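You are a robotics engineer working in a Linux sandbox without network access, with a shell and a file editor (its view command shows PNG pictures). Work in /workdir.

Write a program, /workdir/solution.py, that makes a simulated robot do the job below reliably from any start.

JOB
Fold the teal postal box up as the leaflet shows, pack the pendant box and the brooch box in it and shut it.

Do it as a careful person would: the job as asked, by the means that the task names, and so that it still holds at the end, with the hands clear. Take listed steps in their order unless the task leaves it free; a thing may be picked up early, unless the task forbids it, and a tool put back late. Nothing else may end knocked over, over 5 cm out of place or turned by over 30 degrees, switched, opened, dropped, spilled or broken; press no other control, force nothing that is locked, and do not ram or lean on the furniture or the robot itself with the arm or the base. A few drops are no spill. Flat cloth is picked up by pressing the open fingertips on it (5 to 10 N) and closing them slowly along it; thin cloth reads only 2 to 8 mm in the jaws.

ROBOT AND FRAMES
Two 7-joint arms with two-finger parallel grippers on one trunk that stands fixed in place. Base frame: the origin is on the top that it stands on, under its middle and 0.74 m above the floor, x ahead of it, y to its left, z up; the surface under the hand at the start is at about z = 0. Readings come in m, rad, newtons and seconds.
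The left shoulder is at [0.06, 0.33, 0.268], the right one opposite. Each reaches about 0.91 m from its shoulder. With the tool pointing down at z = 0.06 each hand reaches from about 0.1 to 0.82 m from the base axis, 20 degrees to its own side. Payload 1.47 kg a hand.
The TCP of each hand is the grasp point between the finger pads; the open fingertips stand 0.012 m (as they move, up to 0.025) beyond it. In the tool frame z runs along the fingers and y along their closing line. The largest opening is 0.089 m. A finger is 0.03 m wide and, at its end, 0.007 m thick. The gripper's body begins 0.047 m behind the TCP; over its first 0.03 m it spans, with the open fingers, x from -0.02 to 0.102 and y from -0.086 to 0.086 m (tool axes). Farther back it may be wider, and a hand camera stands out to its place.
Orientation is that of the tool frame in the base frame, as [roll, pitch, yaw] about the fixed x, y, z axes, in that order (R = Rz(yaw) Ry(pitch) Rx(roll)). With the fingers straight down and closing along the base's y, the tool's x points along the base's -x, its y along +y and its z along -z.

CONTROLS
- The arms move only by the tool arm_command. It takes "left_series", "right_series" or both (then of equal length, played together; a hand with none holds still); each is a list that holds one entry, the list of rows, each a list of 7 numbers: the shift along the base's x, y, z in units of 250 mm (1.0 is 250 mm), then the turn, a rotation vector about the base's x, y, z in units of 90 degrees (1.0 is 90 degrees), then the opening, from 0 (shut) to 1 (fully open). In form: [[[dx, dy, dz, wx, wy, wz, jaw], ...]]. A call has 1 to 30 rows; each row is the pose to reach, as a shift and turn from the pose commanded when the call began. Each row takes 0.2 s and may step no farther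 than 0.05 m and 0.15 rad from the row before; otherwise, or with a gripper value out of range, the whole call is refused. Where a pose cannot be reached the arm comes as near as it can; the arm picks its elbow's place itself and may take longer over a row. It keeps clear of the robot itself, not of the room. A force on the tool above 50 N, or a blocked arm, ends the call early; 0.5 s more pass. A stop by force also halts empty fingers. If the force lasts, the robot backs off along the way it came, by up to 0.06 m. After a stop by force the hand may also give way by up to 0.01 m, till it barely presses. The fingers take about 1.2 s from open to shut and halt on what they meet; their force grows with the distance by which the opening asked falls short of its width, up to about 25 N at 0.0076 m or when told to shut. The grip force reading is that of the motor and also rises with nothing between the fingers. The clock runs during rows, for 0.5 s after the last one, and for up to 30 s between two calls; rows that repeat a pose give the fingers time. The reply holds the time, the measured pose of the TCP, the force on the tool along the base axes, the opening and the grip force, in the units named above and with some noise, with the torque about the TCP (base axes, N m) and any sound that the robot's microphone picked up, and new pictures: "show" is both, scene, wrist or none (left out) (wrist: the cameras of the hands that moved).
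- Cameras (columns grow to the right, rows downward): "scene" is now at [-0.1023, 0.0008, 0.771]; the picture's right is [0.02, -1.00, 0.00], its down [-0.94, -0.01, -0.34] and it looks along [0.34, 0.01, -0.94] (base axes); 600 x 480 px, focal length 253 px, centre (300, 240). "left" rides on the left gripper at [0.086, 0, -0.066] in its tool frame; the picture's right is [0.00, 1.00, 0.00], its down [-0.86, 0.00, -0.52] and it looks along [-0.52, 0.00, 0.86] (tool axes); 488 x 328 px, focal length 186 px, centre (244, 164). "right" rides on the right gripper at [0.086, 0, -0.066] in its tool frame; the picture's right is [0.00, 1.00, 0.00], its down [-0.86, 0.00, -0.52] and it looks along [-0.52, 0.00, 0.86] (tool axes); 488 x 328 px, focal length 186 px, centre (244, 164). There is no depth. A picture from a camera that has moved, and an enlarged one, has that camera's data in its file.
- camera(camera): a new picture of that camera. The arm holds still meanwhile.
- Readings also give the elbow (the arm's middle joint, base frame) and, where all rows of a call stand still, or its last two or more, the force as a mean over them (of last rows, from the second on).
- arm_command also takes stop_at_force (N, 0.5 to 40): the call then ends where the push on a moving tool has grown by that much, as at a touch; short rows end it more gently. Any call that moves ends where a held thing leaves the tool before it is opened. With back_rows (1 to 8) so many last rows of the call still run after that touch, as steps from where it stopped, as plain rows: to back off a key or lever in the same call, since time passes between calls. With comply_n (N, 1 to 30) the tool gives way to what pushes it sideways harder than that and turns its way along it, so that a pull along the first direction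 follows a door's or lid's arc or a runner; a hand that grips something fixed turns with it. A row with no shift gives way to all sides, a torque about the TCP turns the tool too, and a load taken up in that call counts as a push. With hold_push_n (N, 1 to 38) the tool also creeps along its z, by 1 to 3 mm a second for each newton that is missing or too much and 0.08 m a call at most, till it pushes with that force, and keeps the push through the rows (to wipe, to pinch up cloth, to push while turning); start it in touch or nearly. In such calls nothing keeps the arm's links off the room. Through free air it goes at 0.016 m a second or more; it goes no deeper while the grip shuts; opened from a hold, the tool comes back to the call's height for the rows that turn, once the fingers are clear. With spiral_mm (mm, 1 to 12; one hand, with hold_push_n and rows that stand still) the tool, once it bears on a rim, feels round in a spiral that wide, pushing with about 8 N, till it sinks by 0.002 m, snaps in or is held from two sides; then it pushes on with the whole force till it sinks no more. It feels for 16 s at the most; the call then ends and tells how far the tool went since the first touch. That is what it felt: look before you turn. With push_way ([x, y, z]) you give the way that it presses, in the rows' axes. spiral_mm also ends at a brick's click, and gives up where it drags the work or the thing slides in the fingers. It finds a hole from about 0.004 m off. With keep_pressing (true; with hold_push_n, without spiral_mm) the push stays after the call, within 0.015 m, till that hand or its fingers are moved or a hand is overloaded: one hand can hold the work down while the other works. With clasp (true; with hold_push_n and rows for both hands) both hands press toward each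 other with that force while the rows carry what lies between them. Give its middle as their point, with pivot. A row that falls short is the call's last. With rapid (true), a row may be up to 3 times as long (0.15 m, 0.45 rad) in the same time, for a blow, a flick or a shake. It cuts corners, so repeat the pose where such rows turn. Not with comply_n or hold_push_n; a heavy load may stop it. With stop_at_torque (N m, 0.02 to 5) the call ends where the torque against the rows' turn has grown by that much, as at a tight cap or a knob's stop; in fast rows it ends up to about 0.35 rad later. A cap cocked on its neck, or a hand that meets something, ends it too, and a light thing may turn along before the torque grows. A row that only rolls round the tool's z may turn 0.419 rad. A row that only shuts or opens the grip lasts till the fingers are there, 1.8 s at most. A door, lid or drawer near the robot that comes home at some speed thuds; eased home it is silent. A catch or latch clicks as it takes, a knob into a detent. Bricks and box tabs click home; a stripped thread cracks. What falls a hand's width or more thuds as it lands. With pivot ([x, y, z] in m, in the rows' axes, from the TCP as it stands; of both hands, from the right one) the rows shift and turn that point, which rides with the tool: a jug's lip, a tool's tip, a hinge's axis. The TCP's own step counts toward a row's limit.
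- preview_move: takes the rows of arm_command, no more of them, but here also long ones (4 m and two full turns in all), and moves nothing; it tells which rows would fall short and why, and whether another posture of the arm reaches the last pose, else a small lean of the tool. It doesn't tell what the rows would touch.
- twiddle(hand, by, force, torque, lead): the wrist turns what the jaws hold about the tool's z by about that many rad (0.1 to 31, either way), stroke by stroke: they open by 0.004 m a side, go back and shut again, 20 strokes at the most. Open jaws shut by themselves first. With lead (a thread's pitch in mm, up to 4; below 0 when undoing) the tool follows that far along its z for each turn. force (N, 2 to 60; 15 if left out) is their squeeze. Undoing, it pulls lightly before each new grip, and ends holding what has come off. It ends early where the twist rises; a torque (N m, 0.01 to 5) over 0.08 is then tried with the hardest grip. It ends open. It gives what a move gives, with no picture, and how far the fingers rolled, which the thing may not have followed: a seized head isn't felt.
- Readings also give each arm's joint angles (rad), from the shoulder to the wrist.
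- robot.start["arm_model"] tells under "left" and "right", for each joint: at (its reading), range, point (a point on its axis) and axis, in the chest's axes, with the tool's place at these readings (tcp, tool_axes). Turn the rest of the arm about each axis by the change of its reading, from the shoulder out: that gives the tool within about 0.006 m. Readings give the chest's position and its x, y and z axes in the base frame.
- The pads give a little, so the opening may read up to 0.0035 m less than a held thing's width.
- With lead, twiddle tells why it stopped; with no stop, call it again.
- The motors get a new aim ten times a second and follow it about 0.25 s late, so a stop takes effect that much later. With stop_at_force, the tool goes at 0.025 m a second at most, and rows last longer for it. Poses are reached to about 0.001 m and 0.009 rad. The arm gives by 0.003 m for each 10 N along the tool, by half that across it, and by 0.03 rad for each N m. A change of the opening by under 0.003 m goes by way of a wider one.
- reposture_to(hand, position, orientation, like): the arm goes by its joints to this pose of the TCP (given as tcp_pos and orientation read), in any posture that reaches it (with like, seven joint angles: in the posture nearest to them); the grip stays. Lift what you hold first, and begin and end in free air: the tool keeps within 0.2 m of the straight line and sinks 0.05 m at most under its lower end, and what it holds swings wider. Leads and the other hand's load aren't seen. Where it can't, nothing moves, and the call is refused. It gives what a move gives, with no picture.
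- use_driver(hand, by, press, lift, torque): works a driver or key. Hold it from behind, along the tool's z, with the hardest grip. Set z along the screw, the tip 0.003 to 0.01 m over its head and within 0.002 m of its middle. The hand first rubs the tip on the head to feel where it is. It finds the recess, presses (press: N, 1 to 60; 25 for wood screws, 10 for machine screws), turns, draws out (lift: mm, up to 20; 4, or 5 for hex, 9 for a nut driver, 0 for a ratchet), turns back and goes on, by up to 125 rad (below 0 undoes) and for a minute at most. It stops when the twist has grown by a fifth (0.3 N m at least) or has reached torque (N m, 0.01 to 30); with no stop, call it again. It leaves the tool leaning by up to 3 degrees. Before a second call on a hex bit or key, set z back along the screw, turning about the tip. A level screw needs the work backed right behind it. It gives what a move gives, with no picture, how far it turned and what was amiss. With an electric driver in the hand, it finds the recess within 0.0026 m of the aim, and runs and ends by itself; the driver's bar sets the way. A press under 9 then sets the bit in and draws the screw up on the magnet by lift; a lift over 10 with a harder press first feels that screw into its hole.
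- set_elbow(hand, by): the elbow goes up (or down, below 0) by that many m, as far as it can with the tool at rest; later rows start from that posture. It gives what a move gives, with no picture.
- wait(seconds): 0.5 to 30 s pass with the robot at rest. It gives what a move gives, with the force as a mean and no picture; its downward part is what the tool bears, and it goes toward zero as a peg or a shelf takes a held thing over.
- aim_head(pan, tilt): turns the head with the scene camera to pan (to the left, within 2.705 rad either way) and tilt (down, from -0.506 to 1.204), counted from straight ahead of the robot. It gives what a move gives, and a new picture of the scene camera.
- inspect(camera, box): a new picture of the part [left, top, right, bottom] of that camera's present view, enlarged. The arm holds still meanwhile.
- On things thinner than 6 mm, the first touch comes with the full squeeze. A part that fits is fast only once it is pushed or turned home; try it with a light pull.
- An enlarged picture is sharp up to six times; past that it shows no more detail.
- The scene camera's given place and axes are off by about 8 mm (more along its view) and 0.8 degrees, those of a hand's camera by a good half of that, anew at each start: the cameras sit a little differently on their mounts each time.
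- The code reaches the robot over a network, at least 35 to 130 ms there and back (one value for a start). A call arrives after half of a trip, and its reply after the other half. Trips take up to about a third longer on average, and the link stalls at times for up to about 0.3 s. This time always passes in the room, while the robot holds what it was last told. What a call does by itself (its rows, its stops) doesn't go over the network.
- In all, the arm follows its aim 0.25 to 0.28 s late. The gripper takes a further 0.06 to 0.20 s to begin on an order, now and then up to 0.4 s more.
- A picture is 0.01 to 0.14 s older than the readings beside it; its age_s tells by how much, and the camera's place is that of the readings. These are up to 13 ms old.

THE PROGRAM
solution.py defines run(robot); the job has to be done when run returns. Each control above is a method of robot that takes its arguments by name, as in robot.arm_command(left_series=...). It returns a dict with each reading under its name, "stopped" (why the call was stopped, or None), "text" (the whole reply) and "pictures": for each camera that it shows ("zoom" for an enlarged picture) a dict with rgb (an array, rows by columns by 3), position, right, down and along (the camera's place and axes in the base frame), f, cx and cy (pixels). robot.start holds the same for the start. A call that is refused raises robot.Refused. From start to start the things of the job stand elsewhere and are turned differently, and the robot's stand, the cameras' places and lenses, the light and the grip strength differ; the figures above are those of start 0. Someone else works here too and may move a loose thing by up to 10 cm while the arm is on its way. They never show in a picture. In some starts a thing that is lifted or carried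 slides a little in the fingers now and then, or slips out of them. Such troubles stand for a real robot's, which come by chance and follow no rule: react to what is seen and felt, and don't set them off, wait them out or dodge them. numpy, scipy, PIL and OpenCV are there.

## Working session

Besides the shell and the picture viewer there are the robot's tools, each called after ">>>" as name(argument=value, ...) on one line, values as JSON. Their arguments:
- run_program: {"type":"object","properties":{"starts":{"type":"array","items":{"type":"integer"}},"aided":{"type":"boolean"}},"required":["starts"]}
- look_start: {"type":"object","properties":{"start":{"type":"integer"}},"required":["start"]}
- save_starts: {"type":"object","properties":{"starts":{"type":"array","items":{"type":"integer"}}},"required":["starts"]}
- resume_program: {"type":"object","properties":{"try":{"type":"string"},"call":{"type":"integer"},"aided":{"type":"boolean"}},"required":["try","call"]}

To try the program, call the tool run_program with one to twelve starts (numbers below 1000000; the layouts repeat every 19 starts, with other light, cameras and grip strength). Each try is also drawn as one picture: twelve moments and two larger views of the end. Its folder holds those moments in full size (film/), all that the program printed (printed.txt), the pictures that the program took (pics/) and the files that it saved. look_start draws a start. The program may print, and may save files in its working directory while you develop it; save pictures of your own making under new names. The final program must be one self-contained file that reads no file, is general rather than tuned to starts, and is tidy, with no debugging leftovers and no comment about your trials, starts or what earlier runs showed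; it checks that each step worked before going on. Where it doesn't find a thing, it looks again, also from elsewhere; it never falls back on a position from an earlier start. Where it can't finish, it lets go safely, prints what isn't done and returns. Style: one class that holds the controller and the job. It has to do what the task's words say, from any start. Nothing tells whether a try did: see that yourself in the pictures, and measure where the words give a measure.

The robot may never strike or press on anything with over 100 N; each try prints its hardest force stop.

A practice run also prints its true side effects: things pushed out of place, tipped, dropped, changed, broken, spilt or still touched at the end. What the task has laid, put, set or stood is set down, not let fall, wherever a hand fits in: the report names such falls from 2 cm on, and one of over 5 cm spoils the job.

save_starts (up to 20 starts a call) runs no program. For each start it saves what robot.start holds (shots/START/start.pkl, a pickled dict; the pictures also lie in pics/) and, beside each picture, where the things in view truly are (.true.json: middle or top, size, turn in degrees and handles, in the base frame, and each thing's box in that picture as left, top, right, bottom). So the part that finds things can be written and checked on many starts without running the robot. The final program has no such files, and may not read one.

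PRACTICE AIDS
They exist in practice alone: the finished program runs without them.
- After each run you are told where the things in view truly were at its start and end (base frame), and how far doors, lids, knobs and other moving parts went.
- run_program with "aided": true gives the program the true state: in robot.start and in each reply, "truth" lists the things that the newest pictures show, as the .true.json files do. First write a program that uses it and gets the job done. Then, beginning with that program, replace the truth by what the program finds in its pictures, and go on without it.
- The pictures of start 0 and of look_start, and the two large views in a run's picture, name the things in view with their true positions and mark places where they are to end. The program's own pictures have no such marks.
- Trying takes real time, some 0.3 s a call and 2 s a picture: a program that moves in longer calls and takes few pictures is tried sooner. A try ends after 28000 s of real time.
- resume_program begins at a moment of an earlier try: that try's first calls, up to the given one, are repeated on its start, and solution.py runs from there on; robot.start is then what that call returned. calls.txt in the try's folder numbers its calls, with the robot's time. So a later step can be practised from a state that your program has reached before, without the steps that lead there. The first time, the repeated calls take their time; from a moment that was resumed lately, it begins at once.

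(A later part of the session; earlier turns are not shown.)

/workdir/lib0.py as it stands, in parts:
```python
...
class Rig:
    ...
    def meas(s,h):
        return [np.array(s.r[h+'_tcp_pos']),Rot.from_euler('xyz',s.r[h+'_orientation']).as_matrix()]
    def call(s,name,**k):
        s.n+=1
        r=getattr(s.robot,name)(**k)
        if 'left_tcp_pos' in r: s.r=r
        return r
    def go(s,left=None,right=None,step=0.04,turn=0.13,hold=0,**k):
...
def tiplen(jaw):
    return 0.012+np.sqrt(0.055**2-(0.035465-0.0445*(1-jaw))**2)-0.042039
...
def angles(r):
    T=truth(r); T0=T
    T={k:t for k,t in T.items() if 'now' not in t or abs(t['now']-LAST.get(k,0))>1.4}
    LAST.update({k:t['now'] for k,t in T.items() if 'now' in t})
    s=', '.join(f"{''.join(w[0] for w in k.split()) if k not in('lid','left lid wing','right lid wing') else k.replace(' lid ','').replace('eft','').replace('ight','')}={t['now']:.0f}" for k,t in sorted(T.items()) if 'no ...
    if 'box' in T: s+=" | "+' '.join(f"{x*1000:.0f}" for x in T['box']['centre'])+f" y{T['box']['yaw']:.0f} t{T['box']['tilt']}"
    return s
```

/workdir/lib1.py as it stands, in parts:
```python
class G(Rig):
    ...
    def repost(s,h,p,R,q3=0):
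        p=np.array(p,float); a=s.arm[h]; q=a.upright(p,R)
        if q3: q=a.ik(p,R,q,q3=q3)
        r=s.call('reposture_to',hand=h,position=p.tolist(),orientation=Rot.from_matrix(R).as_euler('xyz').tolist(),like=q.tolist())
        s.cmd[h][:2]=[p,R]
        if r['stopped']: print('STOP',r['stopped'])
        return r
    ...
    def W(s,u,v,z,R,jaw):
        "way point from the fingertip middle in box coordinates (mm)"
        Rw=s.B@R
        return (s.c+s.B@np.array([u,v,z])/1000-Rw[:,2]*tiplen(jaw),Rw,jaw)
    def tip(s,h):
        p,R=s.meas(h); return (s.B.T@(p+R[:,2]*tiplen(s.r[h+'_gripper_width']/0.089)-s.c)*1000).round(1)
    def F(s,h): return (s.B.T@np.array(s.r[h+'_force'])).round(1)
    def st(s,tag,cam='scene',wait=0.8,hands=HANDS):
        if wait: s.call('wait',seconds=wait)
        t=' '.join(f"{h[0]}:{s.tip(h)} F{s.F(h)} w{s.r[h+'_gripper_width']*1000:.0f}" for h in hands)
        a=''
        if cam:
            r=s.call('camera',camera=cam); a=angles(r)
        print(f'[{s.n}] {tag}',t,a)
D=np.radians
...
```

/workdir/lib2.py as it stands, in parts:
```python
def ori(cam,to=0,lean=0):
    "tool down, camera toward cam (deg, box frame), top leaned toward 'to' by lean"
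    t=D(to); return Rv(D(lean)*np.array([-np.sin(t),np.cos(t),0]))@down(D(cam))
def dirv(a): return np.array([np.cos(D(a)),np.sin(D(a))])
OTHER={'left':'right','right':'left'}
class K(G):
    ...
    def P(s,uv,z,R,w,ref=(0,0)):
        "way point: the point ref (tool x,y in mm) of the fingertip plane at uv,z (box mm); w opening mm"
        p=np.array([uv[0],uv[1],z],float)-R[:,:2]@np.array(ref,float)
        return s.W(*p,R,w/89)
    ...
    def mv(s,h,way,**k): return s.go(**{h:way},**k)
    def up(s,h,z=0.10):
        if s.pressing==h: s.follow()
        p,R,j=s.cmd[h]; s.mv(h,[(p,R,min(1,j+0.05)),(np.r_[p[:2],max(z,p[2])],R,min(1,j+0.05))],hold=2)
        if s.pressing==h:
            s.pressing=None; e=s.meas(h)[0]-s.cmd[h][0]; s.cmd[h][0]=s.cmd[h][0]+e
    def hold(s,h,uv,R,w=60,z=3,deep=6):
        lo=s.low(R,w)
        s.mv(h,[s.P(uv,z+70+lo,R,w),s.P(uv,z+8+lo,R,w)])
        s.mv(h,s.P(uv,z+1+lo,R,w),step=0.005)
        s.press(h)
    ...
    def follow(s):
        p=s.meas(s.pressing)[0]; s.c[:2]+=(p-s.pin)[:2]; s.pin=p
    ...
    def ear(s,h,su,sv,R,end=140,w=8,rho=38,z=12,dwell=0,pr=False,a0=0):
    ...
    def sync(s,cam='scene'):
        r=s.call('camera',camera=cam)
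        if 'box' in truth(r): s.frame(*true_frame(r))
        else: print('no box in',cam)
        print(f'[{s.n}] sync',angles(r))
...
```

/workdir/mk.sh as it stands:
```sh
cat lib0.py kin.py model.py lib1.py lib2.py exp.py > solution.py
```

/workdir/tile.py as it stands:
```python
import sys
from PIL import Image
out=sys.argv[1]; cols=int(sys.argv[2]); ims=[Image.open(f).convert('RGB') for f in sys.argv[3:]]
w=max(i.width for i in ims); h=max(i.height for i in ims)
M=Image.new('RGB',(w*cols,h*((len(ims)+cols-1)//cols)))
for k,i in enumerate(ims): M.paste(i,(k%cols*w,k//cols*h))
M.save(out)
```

>>> resume_program(try="027_start18", call=145, aided=true)

```text
start 18: the program ran to its end; ended at 365 s after 48 calls; force stops 0; side effects: postal front is still touched; postal inner is still touched; picture: runs/032_start18/film.png
truly, at the start (base frame, m): teal postal box middle [0.188, -0.045, 0.002], turned 101.0 degrees; pendant box middle [0.24, -0.261, 0.009], turned -153.0 degrees; teal postal box inside top [0.186, -0.045, 0.003], turned 101.0 degrees; brooch box middle [0.301, 0.28, 0.009], turned 22.0 degrees; teal postal box left front ear middle [0.297, -0.135, 0.002], turned to -0.0 degrees (shut 90.0, open 0.0); teal postal box inner wall middle [0.324, -0.018, 0.002], turned to -0.0 degrees (shut 90.0, open 0.0); teal postal box right front ear middle [0.255, 0.079, 0.002], turned to -0.0 degrees (shut 90.0, open 0.0); teal postal box wall top middle [0.299, -0.023, 0.002], turned to -0.0 degrees (shut 90.0, open 0.0); teal postal box front wall middle [0.273, -0.028, 0.002], turned to -0.0 degrees (shut 90.0, open 0.0); teal postal box left side middle [0.209, -0.152, 0.002], turned to 0.0 degrees (shut 90.0, open 0.0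); teal postal box right side middle [0.167, 0.062, 0.002], turned to 0.0 degrees (shut 90.0, open 0.0); teal postal box left back ear middle [0.125, -0.169, 0.002], turned to 0.0 degrees (shut 90.0, open 0.0); teal postal box back wall middle [0.103, -0.062, 0.002], turned to -0.0 degrees (shut 90.0, open 0.0); teal postal box right back ear middle [0.082, 0.045, 0.002], turned to 0.0 degrees (shut 90.0, open 0.0)
truly, at the end (base frame, m): teal postal box middle [0.308, -0.081, 0.002], turned 0.0 degrees; pendant box middle [0.24, -0.261, 0.009], turned -153.0 degrees; teal postal box inside top [0.308, -0.079, 0.003], turned 0.0 degrees; brooch box middle [0.301, 0.28, 0.009], turned 22.0 degrees; teal postal box wall top middle [0.308, -0.141, 0.047], turned to 81.3 degrees (shut 90.0, open 0.0); teal postal box inner wall middle [0.308, -0.138, 0.025], turned to 99.2 degrees (shut 90.0, open 0.0); teal postal box front wall middle [0.308, -0.145, 0.024], turned to 89.8 degrees (shut 90.0, open 0.0); teal postal box right front ear middle [0.366, -0.142, 0.025], turned to 89.6 degrees (shut 90.0, open 0.0); teal postal box lid flap middle [0.309, 0.134, 0.058], turned to 88.9 degrees (shut 90.0, open 0.0); teal postal box left side middle [0.221, -0.08, 0.024], turned to 88.8 degrees (shut 90.0, open 0.0); teal postal box right side middle [0.395, -0.081, 0.024], turned to 88.8 degrees (shut 90.0, open 0.0); teal postal box lid middle [0.309, 0.084, 0.021], turned to 19.4 degrees (shut 90.0, open 0.0); teal postal box left back ear middle [0.245, -0.011, 0.024], turned to 70.1 degrees (shut 90.0, open 0.0); teal postal box right back ear middle [0.372, -0.011, 0.024], turned to 69.5 degrees (shut 90.0, open 0.0); teal postal box left lid wing middle [0.224, 0.082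, 0.037], turned to 79.1 degrees (shut 90.0, open 0.0); teal postal box back wall middle [0.309, 0.006, 0.002], turned to -0.1 degrees (shut 90.0, open 0.0)
truly, parts that move: teal postal box left front ear turns from 90 (shut) to 0 (open) degrees: -0 at the start, -0 to -0 on the way, -0 at the end; teal postal box inner wall turns from 90 (shut) to 0 (open) degrees: -0 at the start, -0 to 99.3 on the way, 99.2 at the end; teal postal box right front ear turns from 90 (shut) to 0 (open) degrees: -0 at the start, -0 to 90 on the way, 89.6 at the end; teal postal box wall top turns from 90 (shut) to 0 (open) degrees: -0 at the start, -0 to 81.3 on the way, 81.3 at the end; teal postal box front wall turns from 90 (shut) to 0 (open) degrees: -0 at the start, -0 to 90.5 on the way, 89.8 at the end; teal postal box left side turns from 90 (shut) to 0 (open) degrees: 0 at the start, 0 to 88.8 on the way, 88.8 at the end; teal postal box right side turns from 90 (shut) to 0 (open) degrees: 0 at the start, 0 to 88.8 on the way, 88.8 at the end; teal postal box left back ear turns from 90 (shut) to 0 (open) degrees: 0 at the start, 0 to 70.2 on the way, 70.1 at the end
[8] grip l:[ -2.5 226.   15.3] F[ 0.3  1.9 -0.1] w3 iw=99, lbe=70, lwing=79, ls=89, lf=90, rbe=69, rwing=78, rs=89, wt=81 | 308 -82 2 y0 t0
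[11] 8 l:[ -1.7 225.3  37.7] F[-0.1 -1.8 -0.7] w3 fw=90, lid=3, lf=85, rfe=90 | 308 -80 2 y0 t0
[14] 16 l:[ -1.5 219.9  59.7] F[-1.6 -0.4 -0.7] w3 lid=6, lf=81 | 308 -81 3 y0 t1
[17] 24 l:[ -1.  210.5  81.7] F[-0.8  1.  -1. ] w3 lid=15, lf=75 | 308 -81 4 y0 t2
[20] 35 l:[ -0.3 193.9 108.9] F[-1.1 -1.5 -1.5] w3 lid=28, lf=66 | 309 -79 5 y0 t2
[24] rel  lid=7, lf=77 | 308 -81 2 y0 t0
[30] 88 l:[ -1.5  85.5 151.2] F[ 0.4 -0.6  0.2] w25 lid=19, lf=89 | 308 -81 2 y0 t0
[33] 5 l:[ -1.4  71.9 145.3] F[0.  0.2 1.3] w25  | 308 -81 2 y0 t0
[36] 10 l:[ -0.8  61.8 143.2] F[0.1 0.8 0.3] w25  | 308 -81 2 y0 t0
[39] 16 l:[ -1.1  51.5 140.4] F[ 0.7  0.5 -0.2] w25  | 308 -81 2 y0 t0
[42] 24 l:[ -0.5  38.3 133.3] F[ 0.1 -0.3  0.4] w25  | 308 -81 2 y0 t0
[45] 32 l:[ -1.3  25.6 125.6] F[-0.6  0.8  0.2] w25  | 308 -81 2 y0 t0
[48] back   | 308 -81 2 y0 t0
```

```bash
cd /workdir
cat >> lib2.py <<'E'
    def fold1(s,h,hinge,out,L,cam,end,a=36,P=28,amax=30,pr=()):
        n=dirv(out); hinge=np.array(hinge,float); sg=np.sign(ori(cam)[:2,1]@n)
        def way(ra,za,al,w,jaw=None):
            p,R,j=s.P(hinge+n*ra,za,ori(cam,out+180,al),w,(0,-sg*w/2)); return p,R,(w if jaw is None else jaw)/89
        def tips():
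            p,R=s.meas(h); w=s.r[h+'_gripper_width']*1000; t=s.tip(h); y=(s.B.T@R)[:,1]*sg*w/2
            return [np.array([(q[:2]-hinge)@n,q[2]]).round(1) for q in (t-y,t+y)]
        def show(tag,cam=None):
            s.call('wait',seconds=0.6); A,Bf=tips(); F=s.F(h); a_=angles(s.call('camera',camera=cam)) if cam else ''
            print(f'   [{s.n}] {tag} A{A} B{Bf} w{s.r[h+"_gripper_width"]*1000:.1f}/{s.cmd[h][2]*89:.1f} Fr {F[:2]@n:.1f} Fz {F[2]} g {s.r[h+"_finger_force"]}',a_)
        w0=a+L; tilt=lambda d: -np.degrees(d/w0)
        s.mv(h,[way(-a+8,60,tilt(4.5),w0),way(-a+8,12,tilt(4.5),w0)])
        s.mv(h,[way(-a+8,4.5,tilt(4.5),w0),way(-a+8,4,tilt(4.5),w0),way(-a-3,4,tilt(4.5),w0)],step=0.004,hold=1)
        A,Bf=tips(); hinge+=n*(Bf[0]-L); deep=P/2.8
        s.mv(h,way(-a,3-deep,tilt(1.0),w0),step=0.003,hold=2)
        if pr: show('press')
        deep+=np.clip((P-s.F(h)[2])/2.8,-3,3); bias=np.clip((s.F(h)[:2]@n-2)/2,-3,3)
        def geo(th,al=None):
            E=L*dirv(th)+1.5*dirv(th-90)+[0,1.5]; d=E-[-a-6.5,3]
            al=np.degrees(np.arctan2(d[1],d[0])); al=min(al*0.95,amax) if th<100 else np.interp(th,(100,135,175),(amax,amax-4,12))
            A=np.array([-a-6.5,3])+6.5*dirv(al); c=dirv(al); m=dirv(th-90)
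            return A,al,((E-A)@c if th<90+al else (([0,1.5]-A)@m+1.5)/(c@m))
        def step(th):
            A,al,w=geo(th); al+=np.degrees(0.03*P*w/2000)
            return way(A[0]+bias,A[1]-deep,al,w,max(0,w-np.interp(th,(0,50,100,160),(5.5,5.5,3,1))))
        s.mv(h,step(0),hold=3)
        if pr: show('squeeze')
        ths=list(range(3,60,3))+list(range(60,int(end),6))+[end]; seg=[]
        for th in ths:
            seg.append(step(th))
            if th in pr or th==end:
                s.mv(h,seg,step=0.01,hold=2); seg=[]
                if pr: show(str(th),h)
        A,al,w=geo(end)
        s.mv(h,[way(A[0],A[1],al,w+5),way(A[0]+4,A[1]+4,al,min(85,a+L-10))],step=0.005,hold=2)
        s.mv(h,[way(-a+8,25,10,a+L-10),way(-a+8,70,0,a+L-10)])
        s.c[:2]+=0
E
cat > exp.py <<'E'
def run(robot):
    g=K(robot); g.sync('right')
    g.go(right=g.P((0,-200),200,ori(0),25),left=g.P((-40,181),130,ori(180),60))
    g.repost('left',*g.P((-40,181),130,ori(90),60)[:2])
    g.fold1('left',(-82,181),180,36.5,90,170,a=40,pr=(15,30,60,90,120,150))
    g.sync('left')
    g.fold1('left',(82,181),0,36.5,90,170,a=40,pr=(30,))
    g.sync('left')
    g.mv('left',g.P((0,227),130,ori(0),60))
    g.fold1('left',(0,227),90,37,0,174,a=40,pr=(30,))
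    g.sync('left')
E
sh mk.sh
```

```text
(no output)
```

>>> resume_program(try="027_start18", call=94, aided=true)

```text
start 18: the program crashed; ended at 297 s after 61 calls; force stops 1, the hardest at 55 N; side effects: postal lid is still touched; postal flap is still touched; picture: runs/033_start18/film.png
truly, at the start (base frame, m): teal postal box middle [0.188, -0.045, 0.002], turned 101.0 degrees; pendant box middle [0.24, -0.261, 0.009], turned -153.0 degrees; teal postal box inside top [0.186, -0.045, 0.003], turned 101.0 degrees; brooch box middle [0.301, 0.28, 0.009], turned 22.0 degrees; teal postal box left front ear middle [0.297, -0.135, 0.002], turned to -0.0 degrees (shut 90.0, open 0.0); teal postal box inner wall middle [0.324, -0.018, 0.002], turned to -0.0 degrees (shut 90.0, open 0.0); teal postal box right front ear middle [0.255, 0.079, 0.002], turned to -0.0 degrees (shut 90.0, open 0.0); teal postal box wall top middle [0.299, -0.023, 0.002], turned to -0.0 degrees (shut 90.0, open 0.0); teal postal box front wall middle [0.273, -0.028, 0.002], turned to -0.0 degrees (shut 90.0, open 0.0); teal postal box left side middle [0.209, -0.152, 0.002], turned to 0.0 degrees (shut 90.0, open 0.0); teal postal box right side middle [0.167, 0.062, 0.002], turned to 0.0 degrees (shut 90.0, open 0.0); teal postal box left back ear middle [0.125, -0.169, 0.002], turned to 0.0 degrees (shut 90.0, open 0.0); teal postal box back wall middle [0.103, -0.062, 0.002], turned to -0.0 degrees (shut 90.0, open 0.0); teal postal box right back ear middle [0.082, 0.045, 0.002], turned to 0.0 degrees (shut 90.0, open 0.0)
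truly, at the end (base frame, m): teal postal box middle [0.302, -0.09, 0.002], turned 2.0 degrees; pendant box middle [0.24, -0.261, 0.009], turned -153.0 degrees; teal postal box inside top [0.302, -0.089, 0.003], turned 2.0 degrees; brooch box middle [0.301, 0.28, 0.009], turned 22.0 degrees; teal postal box lid flap middle [0.295, 0.155, 0.002], turned to 0.1 degrees (shut 90.0, open 0.0); teal postal box lid middle [0.297, 0.078, 0.002], turned to 0.2 degrees (shut 90.0, open 0.0); teal postal box left lid wing middle [0.199, 0.078, 0.003], turned to 6.3 degrees (shut 90.0, open 0.0); teal postal box right lid wing middle [0.396, 0.083, 0.002], turned to 0.7 degrees (shut 90.0, open 0.0); teal postal box back wall middle [0.3, -0.004, 0.002], turned to -0.3 degrees (shut 90.0, open 0.0); teal postal box right back ear middle [0.363, -0.019, 0.025], turned to 69.2 degrees (shut 90.0, open 0.0); teal postal box left back ear middle [0.237, -0.023, 0.025], turned to 69.7 degrees (shut 90.0, open 0.0); teal postal box wall top middle [0.304, -0.151, 0.047], turned to 81.0 degrees (shut 90.0, open 0.0); teal postal box front wall middle [0.304, -0.155, 0.024], turned to 89.4 degrees (shut 90.0, open 0.0); teal postal box inner wall middle [0.304, -0.148, 0.025], turned to 98.0 degrees (shut 90.0, open 0.0); teal postal box left side middle [0.215, -0.093, 0.024], turned to 88.7 degrees (shut 90.0, open 0.0); teal postal box right side middle [0.389, -0.088, 0.024], turned to 88.7 degrees (shut 90.0, open 0.0)
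truly, parts that move: teal postal box left front ear turns from 90 (shut) to 0 (open) degrees: -0 at the start, -0 to 93.3 on the way, 89.6 at the end; teal postal box inner wall turns from 90 (shut) to 0 (open) degrees: -0 at the start, -0 to 108.8 on the way, 98 at the end; teal postal box right front ear turns from 90 (shut) to 0 (open) degrees: -0 at the start, -0 to 93.4 on the way, 89.6 at the end; teal postal box wall top turns from 90 (shut) to 0 (open) degrees: -0 at the start, -0 to 97.6 on the way, 81 at the end; teal postal box front wall turns from 90 (shut) to 0 (open) degrees: -0 at the start, -0 to 89.9 on the way, 89.4 at the end; teal postal box left side turns from 90 (shut) to 0 (open) degrees: 0 at the start, 0 to 90 on the way, 88.7 at the end; teal postal box right side turns from 90 (shut) to 0 (open) degrees: 0 at the start, 0 to 89.9 on the way, 88.7 at the end; teal postal box left back ear turns from 90 (shut) to 0 (open) degrees: 0 at the start, 0 to 70.1 on the way, 69.7 at the end
P 13 stopped in row 7 (left hand): the held thing left the tool; the comman
     [1.7, 0.8, 4.8] [-0.2, -1.6, -0.3]
   [17] 30 A[-38.9  -8.5] B[31.7  7.3] w72.4/71.1 Fr -1.1 Fz 4.1 g 2.3 lwing=6 | 298 -82 2 y0 t0
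   [20] 60 A[-37.4  -7.9] B[19.2 17.9] w62.1/60.8 Fr -0.9 Fz 4.3 g 0.1  | 298 -82 2 y0 t0
   [23] 90 A[-39.4  -7. ] B[ 3.4 19.6] w50.4/49.1 Fr -0.3 Fz 4.2 g 0.2  | 300 -82 2 y0 t0
   [26] 120 A[-39.1  -7.4] B[-9.7  9. ] w33.6/32.2 Fr 0.2 Fz 3.0 g 0.2  | 299 -82 2 y0 t0
   [29] 150 A[-39.5  -6.1] B[-17.1   3.1] w24.1/22.4 Fr 1.5 Fz 12.8 g 1.2  | 299 -82 2 y0 t0
STOP 30 stopped in row 6 (left hand): the held thing left the tool; the comman
     [0.1, 0.3, 2.9] [-0.2, -0.4, 0.2]
   [34] 170 A[-38.8  -1.5] B[-24.8   2.3] w14.6/12.6 Fr 8.5 Fz 23.8 g 5.7  | 305 -83 2 y-1 t0
[37] sync  | 306 -83 2 y-1 t0
   [41] press A[-42.5   2.1] B[37.5 -0.5] w80.1/76.5 Fr -5.8 Fz 18.4 g 10.0 
   [43] squeeze A[-37.3  -0.7] B[38.1 -0.5] w75.5/71.1 Fr 0.0 Fz 17.9 g 14.7 
STOP 44 stopped in row 10 (left hand): the held thing left the tool; the comma
     [0.2, 0.3, 2.1] [0.6, -0.1, -0.3]
   [49] 30 A[-41.7  -8.9] B[29.5  6.5] w72.9/71.1 Fr 0.0 Fz 2.2 g 0.6  | 306 -85 2 y0 t0
   [53] 170 A[-33.1  -1.6] B[-18.7   2.4] w14.9/12.6 Fr 8.3 Fz 24.1 g 7.0  | 305 -86 2 y1 t0
[56] sync  | 300 -85 2 y2 t0
STOP 60 stopped in row 5 (left hand): the force on the tool passed its limit a
     [0.8, 2.6, 7.6] [-0.1, -0.2, -0.4]
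Traceback (most recent call last):
  File "solution.py", line 350, in run
    g.fold1('left',(0,227),90,37,0,174,a=40,pr=(30,))
    ~~~~~~~^^^^^^^^^^^^^^^^^^^^^^^^^^^^^^^^^^^^^^^^^^
  File "solution.py", line 318, in fold1
    s.mv(h,way(-a,3-deep,tilt(1.0),w0),step=0.003,hold=2)
    ~~~~^^^^^^^^^^^^^^^^^^^^^^^^^^^^^^^^^^^^^^^^^^^^^^^^^
  File "solution.py", line 188, in mv
    def mv(s,h,way,**k): return s.go(**{h:way},**k)
                                ~~~~^^^^^^^^^^^^^^^
  File "solution.py", line 65, in go
    if 'held thing' not in r['stopped'] or again>3: raise RuntimeError(r['stopped'])
                                                    ^^^^^^^^^^^^^^^^^^^^^^^^^^^^^^^^
RuntimeError: stopped in row 5 (left hand): the force on the tool passed its limit at 55 N (the readings are from after the stop); the commanded pose is now the measured one
```

```bash
cd /workdir; head -8 runs/033_start18/printed.txt | cut -c1-200; python3 tile.py pics/a.png 3 $(ls runs/033_start18/pics/*left.png | sed -n 2,7p)
```

```text
[1] sync lbe=70, lfe=90, ls=89, rbe=69, rfe=90, rs=89, wt=81 | 304 -82 2 y0 t0
   [7] press A[-42.8   2.4] B[36.4  0.4] w79.2/76.5 Fr 1.9 Fz 22.1 g 13.5 
   [9] squeeze A[-41.3   2.4] B[36.1  0.4] w77.4/71.1 Fr 8.6 Fz 29.7 g 27.3 
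   [12] 15 A[-41.7   2.5] B[34.9  7.9] w76.7/71.1 Fr 9.6 Fz 29.7 g 25.5 fw=89, iw=98, lwing=12 | 305 -83 2 y0 t0
STOP 13 stopped in row 7 (left hand): the held thing left the tool; the comman
     [1.7, 0.8, 4.8] [-0.2, -1.6, -0.3]
   [17] 30 A[-38.9  -8.5] B[31.7  7.3] w72.4/71.1 Fr -1.1 Fz 4.1 g 2.3 lwing=6 | 298 -82 2 y0 t0
   [20] 60 A[-37.4  -7.9] B[19.2 17.9] w62.1/60.8 Fr -0.9 Fz 4.3 g 0.1  | 298 -82 2 y0 t0
```

View /workdir/pics/a.png

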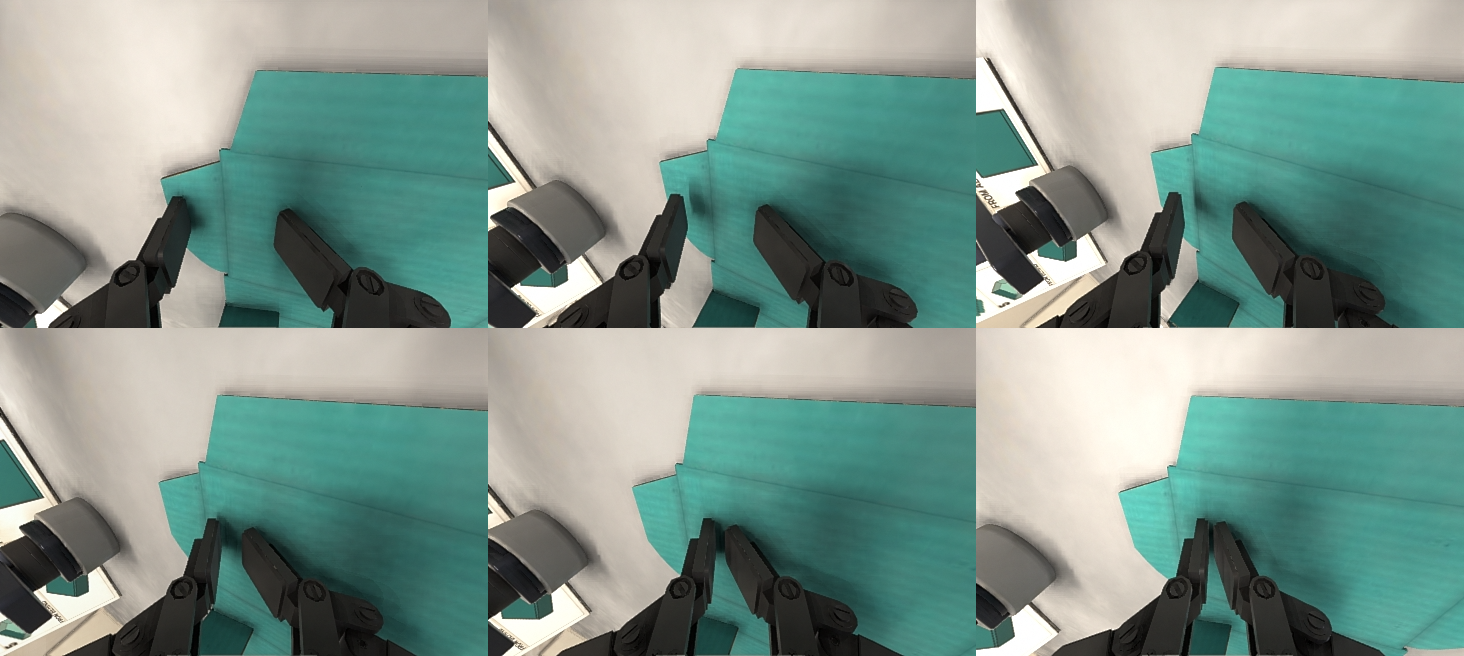

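```bash
cd /workdir
python3 - <<'E'
s=open('lib2.py').read()
s=s[:s.index("    def fold1(")]
s+='''    def settle(s,h,want=(0,0)):
        s.call('wait',seconds=1.0); f=s.F(h); d=np.clip((f[:2]-want)/2.0,-4,4)
        p,R,j=s.cmd[h]; s.mv(h,(p+s.B@np.r_[d,0]/1000,R,j),step=0.002,hold=4,hold_push_n=28,keep_pressing=True,push_way=[0,0,-1])
        s.call('wait',seconds=0.8); s.follow(); print('   holder',f,'->',s.F(h))
    def fold2(s,h,hinge,out,L,cam,end,N=12,w=25,lean=0,lean2=10,rho=None,pr=()):
        n=dirv(out); hinge=np.array(hinge,float); rho=rho or L-12
        ya=ori(cam)[:2,1]@n; pad=abs(ya)>0.7
        def place(r,z,m,lam,w):
            "tip corner that leads against the plane with normal m (r,z) at r,z"
            R=ori(cam,out,lam); ys=[np.sign(ya)*w/2,np.sign(ya)*(w/2+6.5)] if pad else [-w/2-6.5,w/2+6.5]
            C=np.array([R[:,:2]@[a,b] for a in(-15,15) for b in ys]); d=C@np.r_[n*m[0],m[1]]
            k=np.exp(-(d-d.min())/0.3); c=k@C/k.sum()
            return s.W(*(np.r_[hinge+n*r,z]-c),R,w/89)
        z0=(6.5 if pad else 30)*np.sin(D(lean))
        pt=lambda r,z: place(r,z+z0,(1,0),lean,w)
        s.mv(h,[pt(L+8,60),pt(L+8,8)]); s.mv(h,pt(L+8,0.2 if pad else -0.5),step=0.004,hold=2); f0=s.F(h)[:2]@n; t0=s.tip(h)
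        for r in (L-3,L-6,L-9):
            s.mv(h,pt(r,-0.5),step=0.003,hold=2)
            if s.F(h)[:2]@n-f0>3: break
        else: raise RuntimeError('no edge')
        e=8+(s.tip(h)-t0)[:2]@n; d=N/1.6
        s.mv(h,[pt(L+e-d,-2),pt(L+e-d,2)],step=0.002,hold=2); f=s.F(h)[:2]@n-f0; dz=np.clip(2-(s.tip(h)-t0)[2],-2,3)
        print(f'   bite edge {e:.1f} f {f:.1f} z {(s.tip(h)-t0)[2]:.1f} now {8+(s.tip(h)-t0)[:2]@n:.1f}')
        d+=np.clip((N-f)/1.6,-2,3); hinge+=n*e
        def arc(th):
            t=D(th); lam=np.interp(th,(60,130),(lean,lean2)); ww=np.interp(th,(50,90),(w,25))
            if th<=90:
                r=L*np.cos(t)+1.5*np.sin(t)-d*np.interp(th,(30,70),(1,0))
                z=L*np.sin(t)-np.interp(th,(0,40,90),(0,2,L-rho))+np.interp(th,(40,70),(z0+dz,0))
                return place(r,z,(1,0),lam,ww)
            return place(rho*np.cos(t)+1.5*np.sin(t),1.5+rho*np.sin(t)-1.5*np.cos(t),(np.sin(t),-np.cos(t)),lam,ww)
        ths=[t for t in list(range(5,50,5))+list(range(50,180,10)) if t<end]+[end]; seg=[]
        for th in ths:
            seg.append(arc(th))
            if th in pr or th==45 or th==end:
                s.mv(h,seg,step=0.0035 if th<=45 and L<60 else 0.01,hold=1); seg=[]
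                if th in pr: s.st(str(th),h,hands=(h,),wait=1.5)
        if end>90: s.mv(h,[arc(a) for a in np.arange(end-15,75,-15)]+[place(25,L-10,(1,0),lean,25),place(28,L+25,(1,0),lean,25)],step=0.02)
        else: s.mv(h,[place(L+10,L*np.sin(D(end))-15,(1,0),lean,w),place(L+10,L*np.sin(D(end))+15,(1,0),lean,w)],step=0.012)
'''
open('lib2.py','w').write(s)
E
cat > exp.py <<'E'
def run(robot):
    g=K(robot); g.sync('right')
    g.go(right=g.P((0,-160),130,ori(0),45),left=g.P((-20,120),130,ori(180),30))
    g.repost('left',*g.P((0,100),130,ori(90),30)[:2])
    g.hold('left',(0,85),ori(90,90,4),w=30); g.settle('left')
    g.fold2('right',(0,64),270,129.5,0,40,N=10,w=70,lean=45,pr=()) if 0 else None
    g.mv('right',g.P((0,-160),100,ori(-90),25))
    g.fold2('right',(0,64),270,129.5,-90,40,N=10,pr=(10,15,20,30,40))
    g.up('left',0.14); g.st('tilted','left',hands=())
    g.go(right=g.P((40,-100),200,ori(-45),45),left=g.P((-60,181),130,ori(90),45))
    g.mv('right',[g.P((120,0),200,ori(0),45),g.P((110,181),130,ori(0),45)]); g.sync('right')
    g.hold('right',(55,172),ori(0,0,15)); g.settle('right')
    g.fold2('left',(-82,181),180,36.5,90,172,w=45,lean=6,pr=(20,45,90,172))
    g.up('right'); g.sync('left')
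E
sh mk.sh
```

```text
(no output)
```

>>> resume_program(try="027_start18", call=94, aided=true)

```text
start 18: the program ran to its end; ended at 304 s after 63 calls; force stops 0; side effects: none; picture: runs/034_start18/film.png
truly, at the start (base frame, m): teal postal box middle [0.188, -0.045, 0.002], turned 101.0 degrees; pendant box middle [0.24, -0.261, 0.009], turned -153.0 degrees; teal postal box inside top [0.186, -0.045, 0.003], turned 101.0 degrees; brooch box middle [0.301, 0.28, 0.009], turned 22.0 degrees; teal postal box left front ear middle [0.297, -0.135, 0.002], turned to -0.0 degrees (shut 90.0, open 0.0); teal postal box inner wall middle [0.324, -0.018, 0.002], turned to -0.0 degrees (shut 90.0, open 0.0); teal postal box right front ear middle [0.255, 0.079, 0.002], turned to -0.0 degrees (shut 90.0, open 0.0); teal postal box wall top middle [0.299, -0.023, 0.002], turned to -0.0 degrees (shut 90.0, open 0.0); teal postal box front wall middle [0.273, -0.028, 0.002], turned to -0.0 degrees (shut 90.0, open 0.0); teal postal box left side middle [0.209, -0.152, 0.002], turned to 0.0 degrees (shut 90.0, open 0.0); teal postal box right side middle [0.167, 0.062, 0.002], turned to 0.0 degrees (shut 90.0, open 0.0); teal postal box left back ear middle [0.125, -0.169, 0.002], turned to 0.0 degrees (shut 90.0, open 0.0); teal postal box back wall middle [0.103, -0.062, 0.002], turned to -0.0 degrees (shut 90.0, open 0.0); teal postal box right back ear middle [0.082, 0.045, 0.002], turned to 0.0 degrees (shut 90.0, open 0.0)
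truly, at the end (base frame, m): teal postal box middle [0.302, -0.075, 0.002], turned 0.0 degrees; pendant box middle [0.24, -0.261, 0.009], turned -153.0 degrees; teal postal box inside top [0.302, -0.074, 0.003], turned 0.0 degrees; brooch box middle [0.301, 0.28, 0.009], turned 22.0 degrees; teal postal box left lid wing middle [0.205, 0.096, 0.009], turned to 10.2 degrees (shut 90.0, open 0.0); teal postal box right lid wing middle [0.402, 0.095, 0.006], turned to 0.7 degrees (shut 90.0, open 0.0); teal postal box lid middle [0.303, 0.093, 0.006], turned to -0.0 degrees (shut 90.0, open 0.0); teal postal box right back ear middle [0.366, -0.006, 0.025], turned to 69.1 degrees (shut 90.0, open 0.0); teal postal box lid flap middle [0.304, 0.17, 0.009], turned to 0.2 degrees (shut 90.0, open 0.0); teal postal box back wall middle [0.303, 0.011, 0.002], turned to 2.3 degrees (shut 90.0, open 0.0); teal postal box left back ear middle [0.239, -0.006, 0.025], turned to 69.9 degrees (shut 90.0, open 0.0); teal postal box right side middle [0.389, -0.076, 0.024], turned to 88.3 degrees (shut 90.0, open 0.0); teal postal box left side middle [0.215, -0.075, 0.024], turned to 88.3 degrees (shut 90.0, open 0.0); teal postal box wall top middle [0.302, -0.136, 0.048], turned to 72.5 degrees (shut 90.0, open 0.0); teal postal box inner wall middle [0.302, -0.133, 0.026], turned to 106.2 degrees (shut 90.0, open 0.0); postal box leaflet middle [-0.189, -0.041, 0.133], turned 98.0 degrees
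truly, parts that move: teal postal box left front ear turns from 90 (shut) to 0 (open) degrees: -0 at the start, -0 to -0 on the way, -0 at the end; teal postal box inner wall turns from 90 (shut) to 0 (open) degrees: -0 at the start, -0 to 106.2 on the way, 106.2 at the end; teal postal box right front ear turns from 90 (shut) to 0 (open) degrees: -0 at the start, -0 to -0 on the way, -0 at the end; teal postal box wall top turns from 90 (shut) to 0 (open) degrees: -0 at the start, -0 to 81 on the way, 72.5 at the end; teal postal box front wall turns from 90 (shut) to 0 (open) degrees: -0 at the start, -0 to 90.6 on the way, 89.7 at the end; teal postal box left side turns from 90 (shut) to 0 (open) degrees: 0 at the start, 0 to 88.7 on the way, 88.3 at the end; teal postal box right side turns from 90 (shut) to 0 (open) degrees: 0 at the start, 0 to 88.7 on the way, 88.3 at the end; teal postal box left back ear turns from 90 (shut) to 0 (open) degrees: 0 at the start, 0 to 74.3 on the way, 69.9 at the end
[1] sync fw=89, iw=98, lbe=70, ls=89, rbe=69, rs=89, wt=81 | 304 -82 2 y0 t0
   holder [-6.   7.8 29. ] -> [-2.9  3.5 30.2]
   bite edge -3.3 f 14.5 z 0.6 now -4.8
[18] 10 r:[ -0.5 -76.7  21.8] F[ 1.4 -4.6 -0.4] w24 bw=10 | 303 -80 12 y0 t10
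[21] 15 r:[ -1.  -74.4  32.6] F[-0.2 -5.3 -1.4] w25 bw=12, lid=3 | 303 -79 18 y0 t14
[24] 20 r:[ -1.2 -72.2  42. ] F[ 2.7 -7.8 -3.2] w24 lid=5 | 303 -78 24 y0 t17
[27] 30 r:[ -2.  -65.7  60.2] F[  2.  -18.   -0.2] w24 bw=15, iw=102, lbe=72, lid=9, rbe=72, wt=76 | 303 -74 34 y0 t24
[30] 40 r:[ -1.9 -56.8  78.1] F[ -3.6 -19.8   1.3] w24 bw=18, iw=106, lbe=74, lid=13, rbe=74, wt=73 | 303 -70 45 y0 t31
[34] tilted  bw=2, lbe=70, lid=0, rbe=69 | 300 -76 2 y0 t0
[37] sync  | 300 -76 2 y0 t0
   holder [-6.4 -6.8 29.7] -> [-3.6 -3.7 29.3]
   bite edge -3.4 f 10.5 z -0.7 now -6.8
[51] 20 l:[-85.6 182.   15.5] F[-10.1  -0.2   0.6] w47 lwing=21 | 304 -72 4 y-1 t2
[54] 45 l:[-77.1 180.1  27.6] F[-0.4  0.1  0.4] w46 lwing=10 | 304 -72 4 y-1 t2
[57] 90 l:[-67.7 180.   26.5] F[0.5 0.3 0.2] w25  | 304 -72 4 y-1 t2
[60] 172 l:[-37.6 179.8  10. ] F[-0.1 -0.4 -0.8] w25  | 304 -72 4 y-1 t2
[63] sync  | 302 -75 2 y0 t0
```

```bash
cd /workdir
python3 - <<'E'
s=open('lib2.py').read()
s=s.replace("d=np.clip((f[:2]-want)/2.0,-4,4)","d=np.clip((f[:2]-want)/1.3,-10,10)").replace("hold=4,hold_push_n=28,keep","hold=4,hold_push_n=34,keep")
open('lib2.py','w').write(s)
E
cat > exp.py <<'E'
def run(robot):
    g=K(robot); g.sync('right')
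    g.go(right=g.P((90,40),110,ori(0),8),left=g.P((-70,40),110,ori(180),8))
    for h,su,end in (('right',1,168),('left',-1,168)):
        o=OTHER[h]; out=90-90*su
        g.hold(o,(-55*su,0),ori(out+180,out+180,10),w=50); g.follow()
        g.ear(h,su,1,ori(out),end=end,a0=55)
        g.up(o); g.sync(h)
        if su==1: g.go(right=g.P((70,0),100,ori(0),25),left=g.P((-90,60),100,ori(180),8))
    g.go(right=g.P((0,-160),130,ori(0),25),left=g.P((-20,120),130,ori(180),30))
    g.repost('left',*g.P((0,100),130,ori(90),30)[:2])
    g.hold('left',(0,85),ori(90,90,4),w=30); g.settle('left',(0,5))
    g.mv('right',g.P((0,-160),100,ori(-90),25))
    g.fold2('right',(0,64),270,129.5,-90,40,N=9,pr=(10,15,20,30,40))
    g.up('left',0.14); g.st('tilted','left',hands=())
    g.go(right=g.P((40,-100),200,ori(-45),45),left=g.P((-60,181),130,ori(90),45))
    g.mv('right',[g.P((120,0),200,ori(0),45),g.P((110,181),130,ori(0),45)]); g.sync('right')
    g.hold('right',(55,172),ori(0,0,15)); g.settle('right',(6,0)); g.sync('left')
    g.fold2('left',(-82,181),180,36.5,90,172,w=45,lean=6,pr=(20,45,90,172))
    g.up('right'); g.sync('left')
E
sh mk.sh
```

```text
(no output)
```

>>> resume_program(try="027_start18", call=94, aided=true)

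```text
start 18: the program ran to its end; ended at 327 s after 80 calls; force stops 0; side effects: none; picture: runs/035_start18/film.png
truly, at the start (base frame, m): teal postal box middle [0.188, -0.045, 0.002], turned 101.0 degrees; pendant box middle [0.24, -0.261, 0.009], turned -153.0 degrees; teal postal box inside top [0.186, -0.045, 0.003], turned 101.0 degrees; brooch box middle [0.301, 0.28, 0.009], turned 22.0 degrees; teal postal box left front ear middle [0.297, -0.135, 0.002], turned to -0.0 degrees (shut 90.0, open 0.0); teal postal box inner wall middle [0.324, -0.018, 0.002], turned to -0.0 degrees (shut 90.0, open 0.0); teal postal box right front ear middle [0.255, 0.079, 0.002], turned to -0.0 degrees (shut 90.0, open 0.0); teal postal box wall top middle [0.299, -0.023, 0.002], turned to -0.0 degrees (shut 90.0, open 0.0); teal postal box front wall middle [0.273, -0.028, 0.002], turned to -0.0 degrees (shut 90.0, open 0.0); teal postal box left side middle [0.209, -0.152, 0.002], turned to 0.0 degrees (shut 90.0, open 0.0); teal postal box right side middle [0.167, 0.062, 0.002], turned to 0.0 degrees (shut 90.0, open 0.0); teal postal box left back ear middle [0.125, -0.169, 0.002], turned to 0.0 degrees (shut 90.0, open 0.0); teal postal box back wall middle [0.103, -0.062, 0.002], turned to -0.0 degrees (shut 90.0, open 0.0); teal postal box right back ear middle [0.082, 0.045, 0.002], turned to 0.0 degrees (shut 90.0, open 0.0)
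truly, at the end (base frame, m): teal postal box middle [0.304, -0.083, 0.002], turned 0.0 degrees; pendant box middle [0.24, -0.261, 0.009], turned -153.0 degrees; teal postal box inside top [0.304, -0.082, 0.003], turned 0.0 degrees; brooch box middle [0.301, 0.28, 0.009], turned 22.0 degrees; teal postal box left lid wing middle [0.206, 0.084, 0.03], turned to 8.1 degrees (shut 90.0, open 0.0); teal postal box right lid wing middle [0.403, 0.084, 0.028], turned to 0.7 degrees (shut 90.0, open 0.0); teal postal box lid middle [0.304, 0.082, 0.027], turned to -0.0 degrees (shut 90.0, open 0.0); teal postal box lid flap middle [0.304, 0.156, 0.047], turned to 0.2 degrees (shut 90.0, open 0.0); teal postal box right back ear middle [0.366, -0.021, 0.025], turned to 86.5 degrees (shut 90.0, open 0.0); teal postal box back wall middle [0.304, 0.003, 0.007], turned to 14.4 degrees (shut 90.0, open 0.0); teal postal box left back ear middle [0.243, -0.021, 0.025], turned to 86.3 degrees (shut 90.0, open 0.0); teal postal box right side middle [0.391, -0.083, 0.024], turned to 88.7 degrees (shut 90.0, open 0.0); teal postal box left side middle [0.217, -0.083, 0.024], turned to 88.7 degrees (shut 90.0, open 0.0); teal postal box wall top middle [0.304, -0.144, 0.047], turned to 81.2 degrees (shut 90.0, open 0.0); teal postal box inner wall middle [0.304, -0.141, 0.025], turned to 97.8 degrees (shut 90.0, open 0.0); postal box leaflet middle [-0.189, -0.041, 0.133], turned 98.0 degrees
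truly, parts that move: teal postal box left front ear turns from 90 (shut) to 0 (open) degrees: -0 at the start, -0 to -0 on the way, -0 at the end; teal postal box inner wall turns from 90 (shut) to 0 (open) degrees: -0 at the start, -0 to 98 on the way, 97.8 at the end; teal postal box right front ear turns from 90 (shut) to 0 (open) degrees: -0 at the start, -0 to -0 on the way, -0 at the end; teal postal box wall top turns from 90 (shut) to 0 (open) degrees: -0 at the start, -0 to 81.2 on the way, 81.2 at the end; teal postal box front wall turns from 90 (shut) to 0 (open) degrees: -0 at the start, -0 to 90.6 on the way, 89.4 at the end; teal postal box left side turns from 90 (shut) to 0 (open) degrees: 0 at the start, 0 to 88.7 on the way, 88.7 at the end; teal postal box right side turns from 90 (shut) to 0 (open) degrees: 0 at the start, 0 to 88.7 on the way, 88.7 at the end; teal postal box left back ear turns from 90 (shut) to 0 (open) degrees: 0 at the start, 0 to 170.5 on the way, 86.3 at the end
[1] sync fw=89, iw=98, lbe=70, ls=89, rbe=69, rs=89, wt=81 | 304 -82 2 y0 t0
[10] sync rbe=87 | 304 -82 2 y0 t0
[19] sync lbe=87 | 305 -82 2 y0 t0
   holder [-6.1  8.1 28.4] -> [-3.3  6.5 33.8]
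   bite edge 0.6 f 12.7 z -0.2 now 0.4
[35] 10 r:[  0.5 -78.7  23.5] F[ 1.6 -5.5 -0.8] w25 bw=10 | 305 -82 13 y0 t10
[38] 15 r:[  0.3 -76.5  33.8] F[ 0.4 -4.9 -0.1] w25 bw=15 | 305 -81 18 y0 t15
[41] 20 r:[  0.2 -73.2  43.9] F[-1.1 -4.7  0.4] w25 bw=20 | 305 -79 23 y0 t20
[44] 30 r:[ -0.1 -63.1  65.2] F[-0.5 -3.7  0.4] w25 bw=30 | 305 -74 34 y0 t30
[47] 40 r:[  1.  -50.9  82.9] F[-1.7 -1.6  0.6] w24 bw=40 | 305 -68 42 y0 t40
[51] tilted  bw=15 | 305 -83 2 y0 t0
[54] sync  | 305 -83 2 y0 t0
   holder [-7.8 -8.3 28.3] -> [ 2.6 -4.2 35.7]
[61] sync  | 305 -81 17 y0 t14
   bite edge -0.8 f 16.1 z -0.4 now -2.5
[68] 20 l:[-92.  182.   16.3] F[-8.5  0.2  0. ] w47 lwing=21 | 305 -80 17 y0 t14
[71] 45 l:[-83.3 179.5  28.6] F[ 0.3 -1.   0.9] w46 lwing=8 | 305 -80 17 y0 t14
[74] 90 l:[-71.6 180.2  27.8] F[ 0.2 -0.4  0.4] w25  | 305 -80 17 y0 t14
[77] 172 l:[-41.1 179.7   9.5] F[-0.6 -0.6 -0.8] w25  | 305 -80 17 y0 t14
[80] sync  | 304 -83 2 y0 t0
```

```bash
cd /workdir
sed -i 's/if th in pr or th==45 or th==end:/if th in pr or th==90 or th==end:/; s/step=0.0035 if th<=45 and L<60 else 0.01/step=0.005 if th<=90 and L<60 else 0.01/' lib2.py
cat > exp.py <<'E'
def run(robot):
    g=K(robot); g.sync('right')
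    g.hold('right',(55,172),ori(0,0,15)); g.settle('right',(6,0))
    g.fold2('left',(-82,181),180,36.5,90,172,w=45,lean=6,pr=(90,172))
    g.up('right'); g.sync('left')
    g.go(right=g.P((130,181),110,ori(0),25),left=g.P((-50,172),110,ori(90),36))
    g.repost('left',*g.P((-50,172),110,ori(180),36)[:2])
    g.hold('left',(-40,172),ori(180,180,12),w=60); g.settle('left',(-6,0))
    g.fold2('right',(82,181),0,36.5,0,172,pr=(90,172))
    g.up('left'); g.sync('right')
E
sh mk.sh
```

```text
(no output)
```

>>> resume_program(try="035_start18", call=148, aided=true)

```text
start 18: the program ran to its end; ended at 361 s after 41 calls; force stops 0; side effects: none; picture: runs/036_start18/film.png
truly, at the start (base frame, m): teal postal box middle [0.188, -0.045, 0.002], turned 101.0 degrees; pendant box middle [0.24, -0.261, 0.009], turned -153.0 degrees; teal postal box inside top [0.186, -0.045, 0.003], turned 101.0 degrees; brooch box middle [0.301, 0.28, 0.009], turned 22.0 degrees; teal postal box left front ear middle [0.297, -0.135, 0.002], turned to -0.0 degrees (shut 90.0, open 0.0); teal postal box inner wall middle [0.324, -0.018, 0.002], turned to -0.0 degrees (shut 90.0, open 0.0); teal postal box right front ear middle [0.255, 0.079, 0.002], turned to -0.0 degrees (shut 90.0, open 0.0); teal postal box wall top middle [0.299, -0.023, 0.002], turned to -0.0 degrees (shut 90.0, open 0.0); teal postal box front wall middle [0.273, -0.028, 0.002], turned to -0.0 degrees (shut 90.0, open 0.0); teal postal box left side middle [0.209, -0.152, 0.002], turned to 0.0 degrees (shut 90.0, open 0.0); teal postal box right side middle [0.167, 0.062, 0.002], turned to 0.0 degrees (shut 90.0, open 0.0); teal postal box left back ear middle [0.125, -0.169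, 0.002], turned to 0.0 degrees (shut 90.0, open 0.0); teal postal box back wall middle [0.103, -0.062, 0.002], turned to -0.0 degrees (shut 90.0, open 0.0); teal postal box right back ear middle [0.082, 0.045, 0.002], turned to 0.0 degrees (shut 90.0, open 0.0)
truly, at the end (base frame, m): teal postal box middle [0.305, -0.083, 0.002], turned 0.0 degrees; pendant box middle [0.24, -0.261, 0.009], turned -153.0 degrees; teal postal box inside top [0.305, -0.082, 0.003], turned 0.0 degrees; brooch box middle [0.301, 0.28, 0.009], turned 22.0 degrees; teal postal box right lid wing middle [0.385, 0.08, 0.044], turned to 94.7 degrees (shut 90.0, open 0.0); teal postal box lid middle [0.305, 0.082, 0.027], turned to 0.1 degrees (shut 90.0, open 0.0); teal postal box left lid wing middle [0.206, 0.083, 0.031], turned to 11.5 degrees (shut 90.0, open 0.0); teal postal box lid flap middle [0.305, 0.156, 0.046], turned to 0.4 degrees (shut 90.0, open 0.0); teal postal box back wall middle [0.305, 0.003, 0.007], turned to 14.2 degrees (shut 90.0, open 0.0); teal postal box left back ear middle [0.243, -0.021, 0.025], turned to 86.6 degrees (shut 90.0, open 0.0); teal postal box right back ear middle [0.366, -0.021, 0.025], turned to 86.5 degrees (shut 90.0, open 0.0); teal postal box left side middle [0.218, -0.083, 0.024], turned to 88.7 degrees (shut 90.0, open 0.0); teal postal box right side middle [0.392, -0.084, 0.024], turned to 88.7 degrees (shut 90.0, open 0.0); teal postal box wall top middle [0.305, -0.145, 0.047], turned to 81.1 degrees (shut 90.0, open 0.0); teal postal box inner wall middle [0.305, -0.141, 0.025], turned to 97.9 degrees (shut 90.0, open 0.0)
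truly, parts that move: teal postal box left front ear turns from 90 (shut) to 0 (open) degrees: -0 at the start, -0 to -0 on the way, -0 at the end; teal postal box inner wall turns from 90 (shut) to 0 (open) degrees: -0 at the start, -0 to 98 on the way, 97.9 at the end; teal postal box right front ear turns from 90 (shut) to 0 (open) degrees: -0 at the start, -0 to -0 on the way, -0 at the end; teal postal box wall top turns from 90 (shut) to 0 (open) degrees: -0 at the start, -0 to 81.1 on the way, 81.1 at the end; teal postal box front wall turns from 90 (shut) to 0 (open) degrees: -0 at the start, -0 to 90.6 on the way, 89.4 at the end; teal postal box left side turns from 90 (shut) to 0 (open) degrees: 0 at the start, 0 to 88.7 on the way, 88.7 at the end; teal postal box right side turns from 90 (shut) to 0 (open) degrees: 0 at the start, 0 to 88.7 on the way, 88.7 at the end; teal postal box left back ear turns from 90 (shut) to 0 (open) degrees: 0 at the start, 0 to 172 on the way, 86.6 at the end
[1] sync bw=15, fw=89, iw=98, lbe=87, ls=89, rbe=86, rs=89, wt=81 | 305 -83 2 y0 t0
   holder [-6.6 -7.9 30. ] -> [ 3.4 -2.5 33.8]
   bite edge -0.4 f 18.2 z -0.3 now -1.5
[14] 90 l:[-70.9 180.2  26.3] F[ 0.3 -0.3 -0.8] w25 lwing=12 | 305 -80 17 y0 t14
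[17] 172 l:[-40.4 180.6   9.6] F[-0.1 -0.3  0. ] w25  | 305 -80 17 y0 t14
[20] sync  | 304 -83 2 y0 t0
   holder [-5.3  6.  27.1] -> [-9.1  1.6 34.7]
   bite edge 0.6 f 9.2 z 5.2 now 0.3
[35] 90 r:[101.3 182.7  26.6] F[2.4 0.4 2.3] w25 rwing=84 | 305 -81 17 y0 t14
[38] 172 r:[ 43.3 182.9  11. ] F[0.1 2.  2.7] w25 rwing=168 | 305 -81 17 y0 t14
[41] sync rwing=95 | 305 -83 2 y0 t0
```

```bash
cd /workdir; python3 - <<'E'
s=open('lib2.py').read()
s=s.replace("if th in pr: s.st(str(th),h,hands=(h,),wait=1.5)","if th in pr: print('cmd',(s.B.T@(s.cmd[h][0]+s.cmd[h][1][:,2]*tiplen(s.cmd[h][2])-s.c)*1000).round(1),end=' '); s.st(str(th),h,hands=(h,),wait=0)")
s=s.replace("list(range(5,50,5))+list(range(50,180,10))","list(range(5,50,5) if len(pr)<6 else range(4,50,4))+list(range(50,180,10))")
open('lib2.py','w').write(s)
E
cat > exp.py <<'E'
def run(robot):
    g=K(robot); g.sync('right')
    g.hold('right',(55,172),ori(0,0,15)); g.settle('right',(6,0))
    g.fold2('left',(-82,181),180,36.5,90,50,w=45,lean=6,pr=(8,16,20,24,28,32,36,40))
E
sh mk.sh
```

```text
(no output)
```

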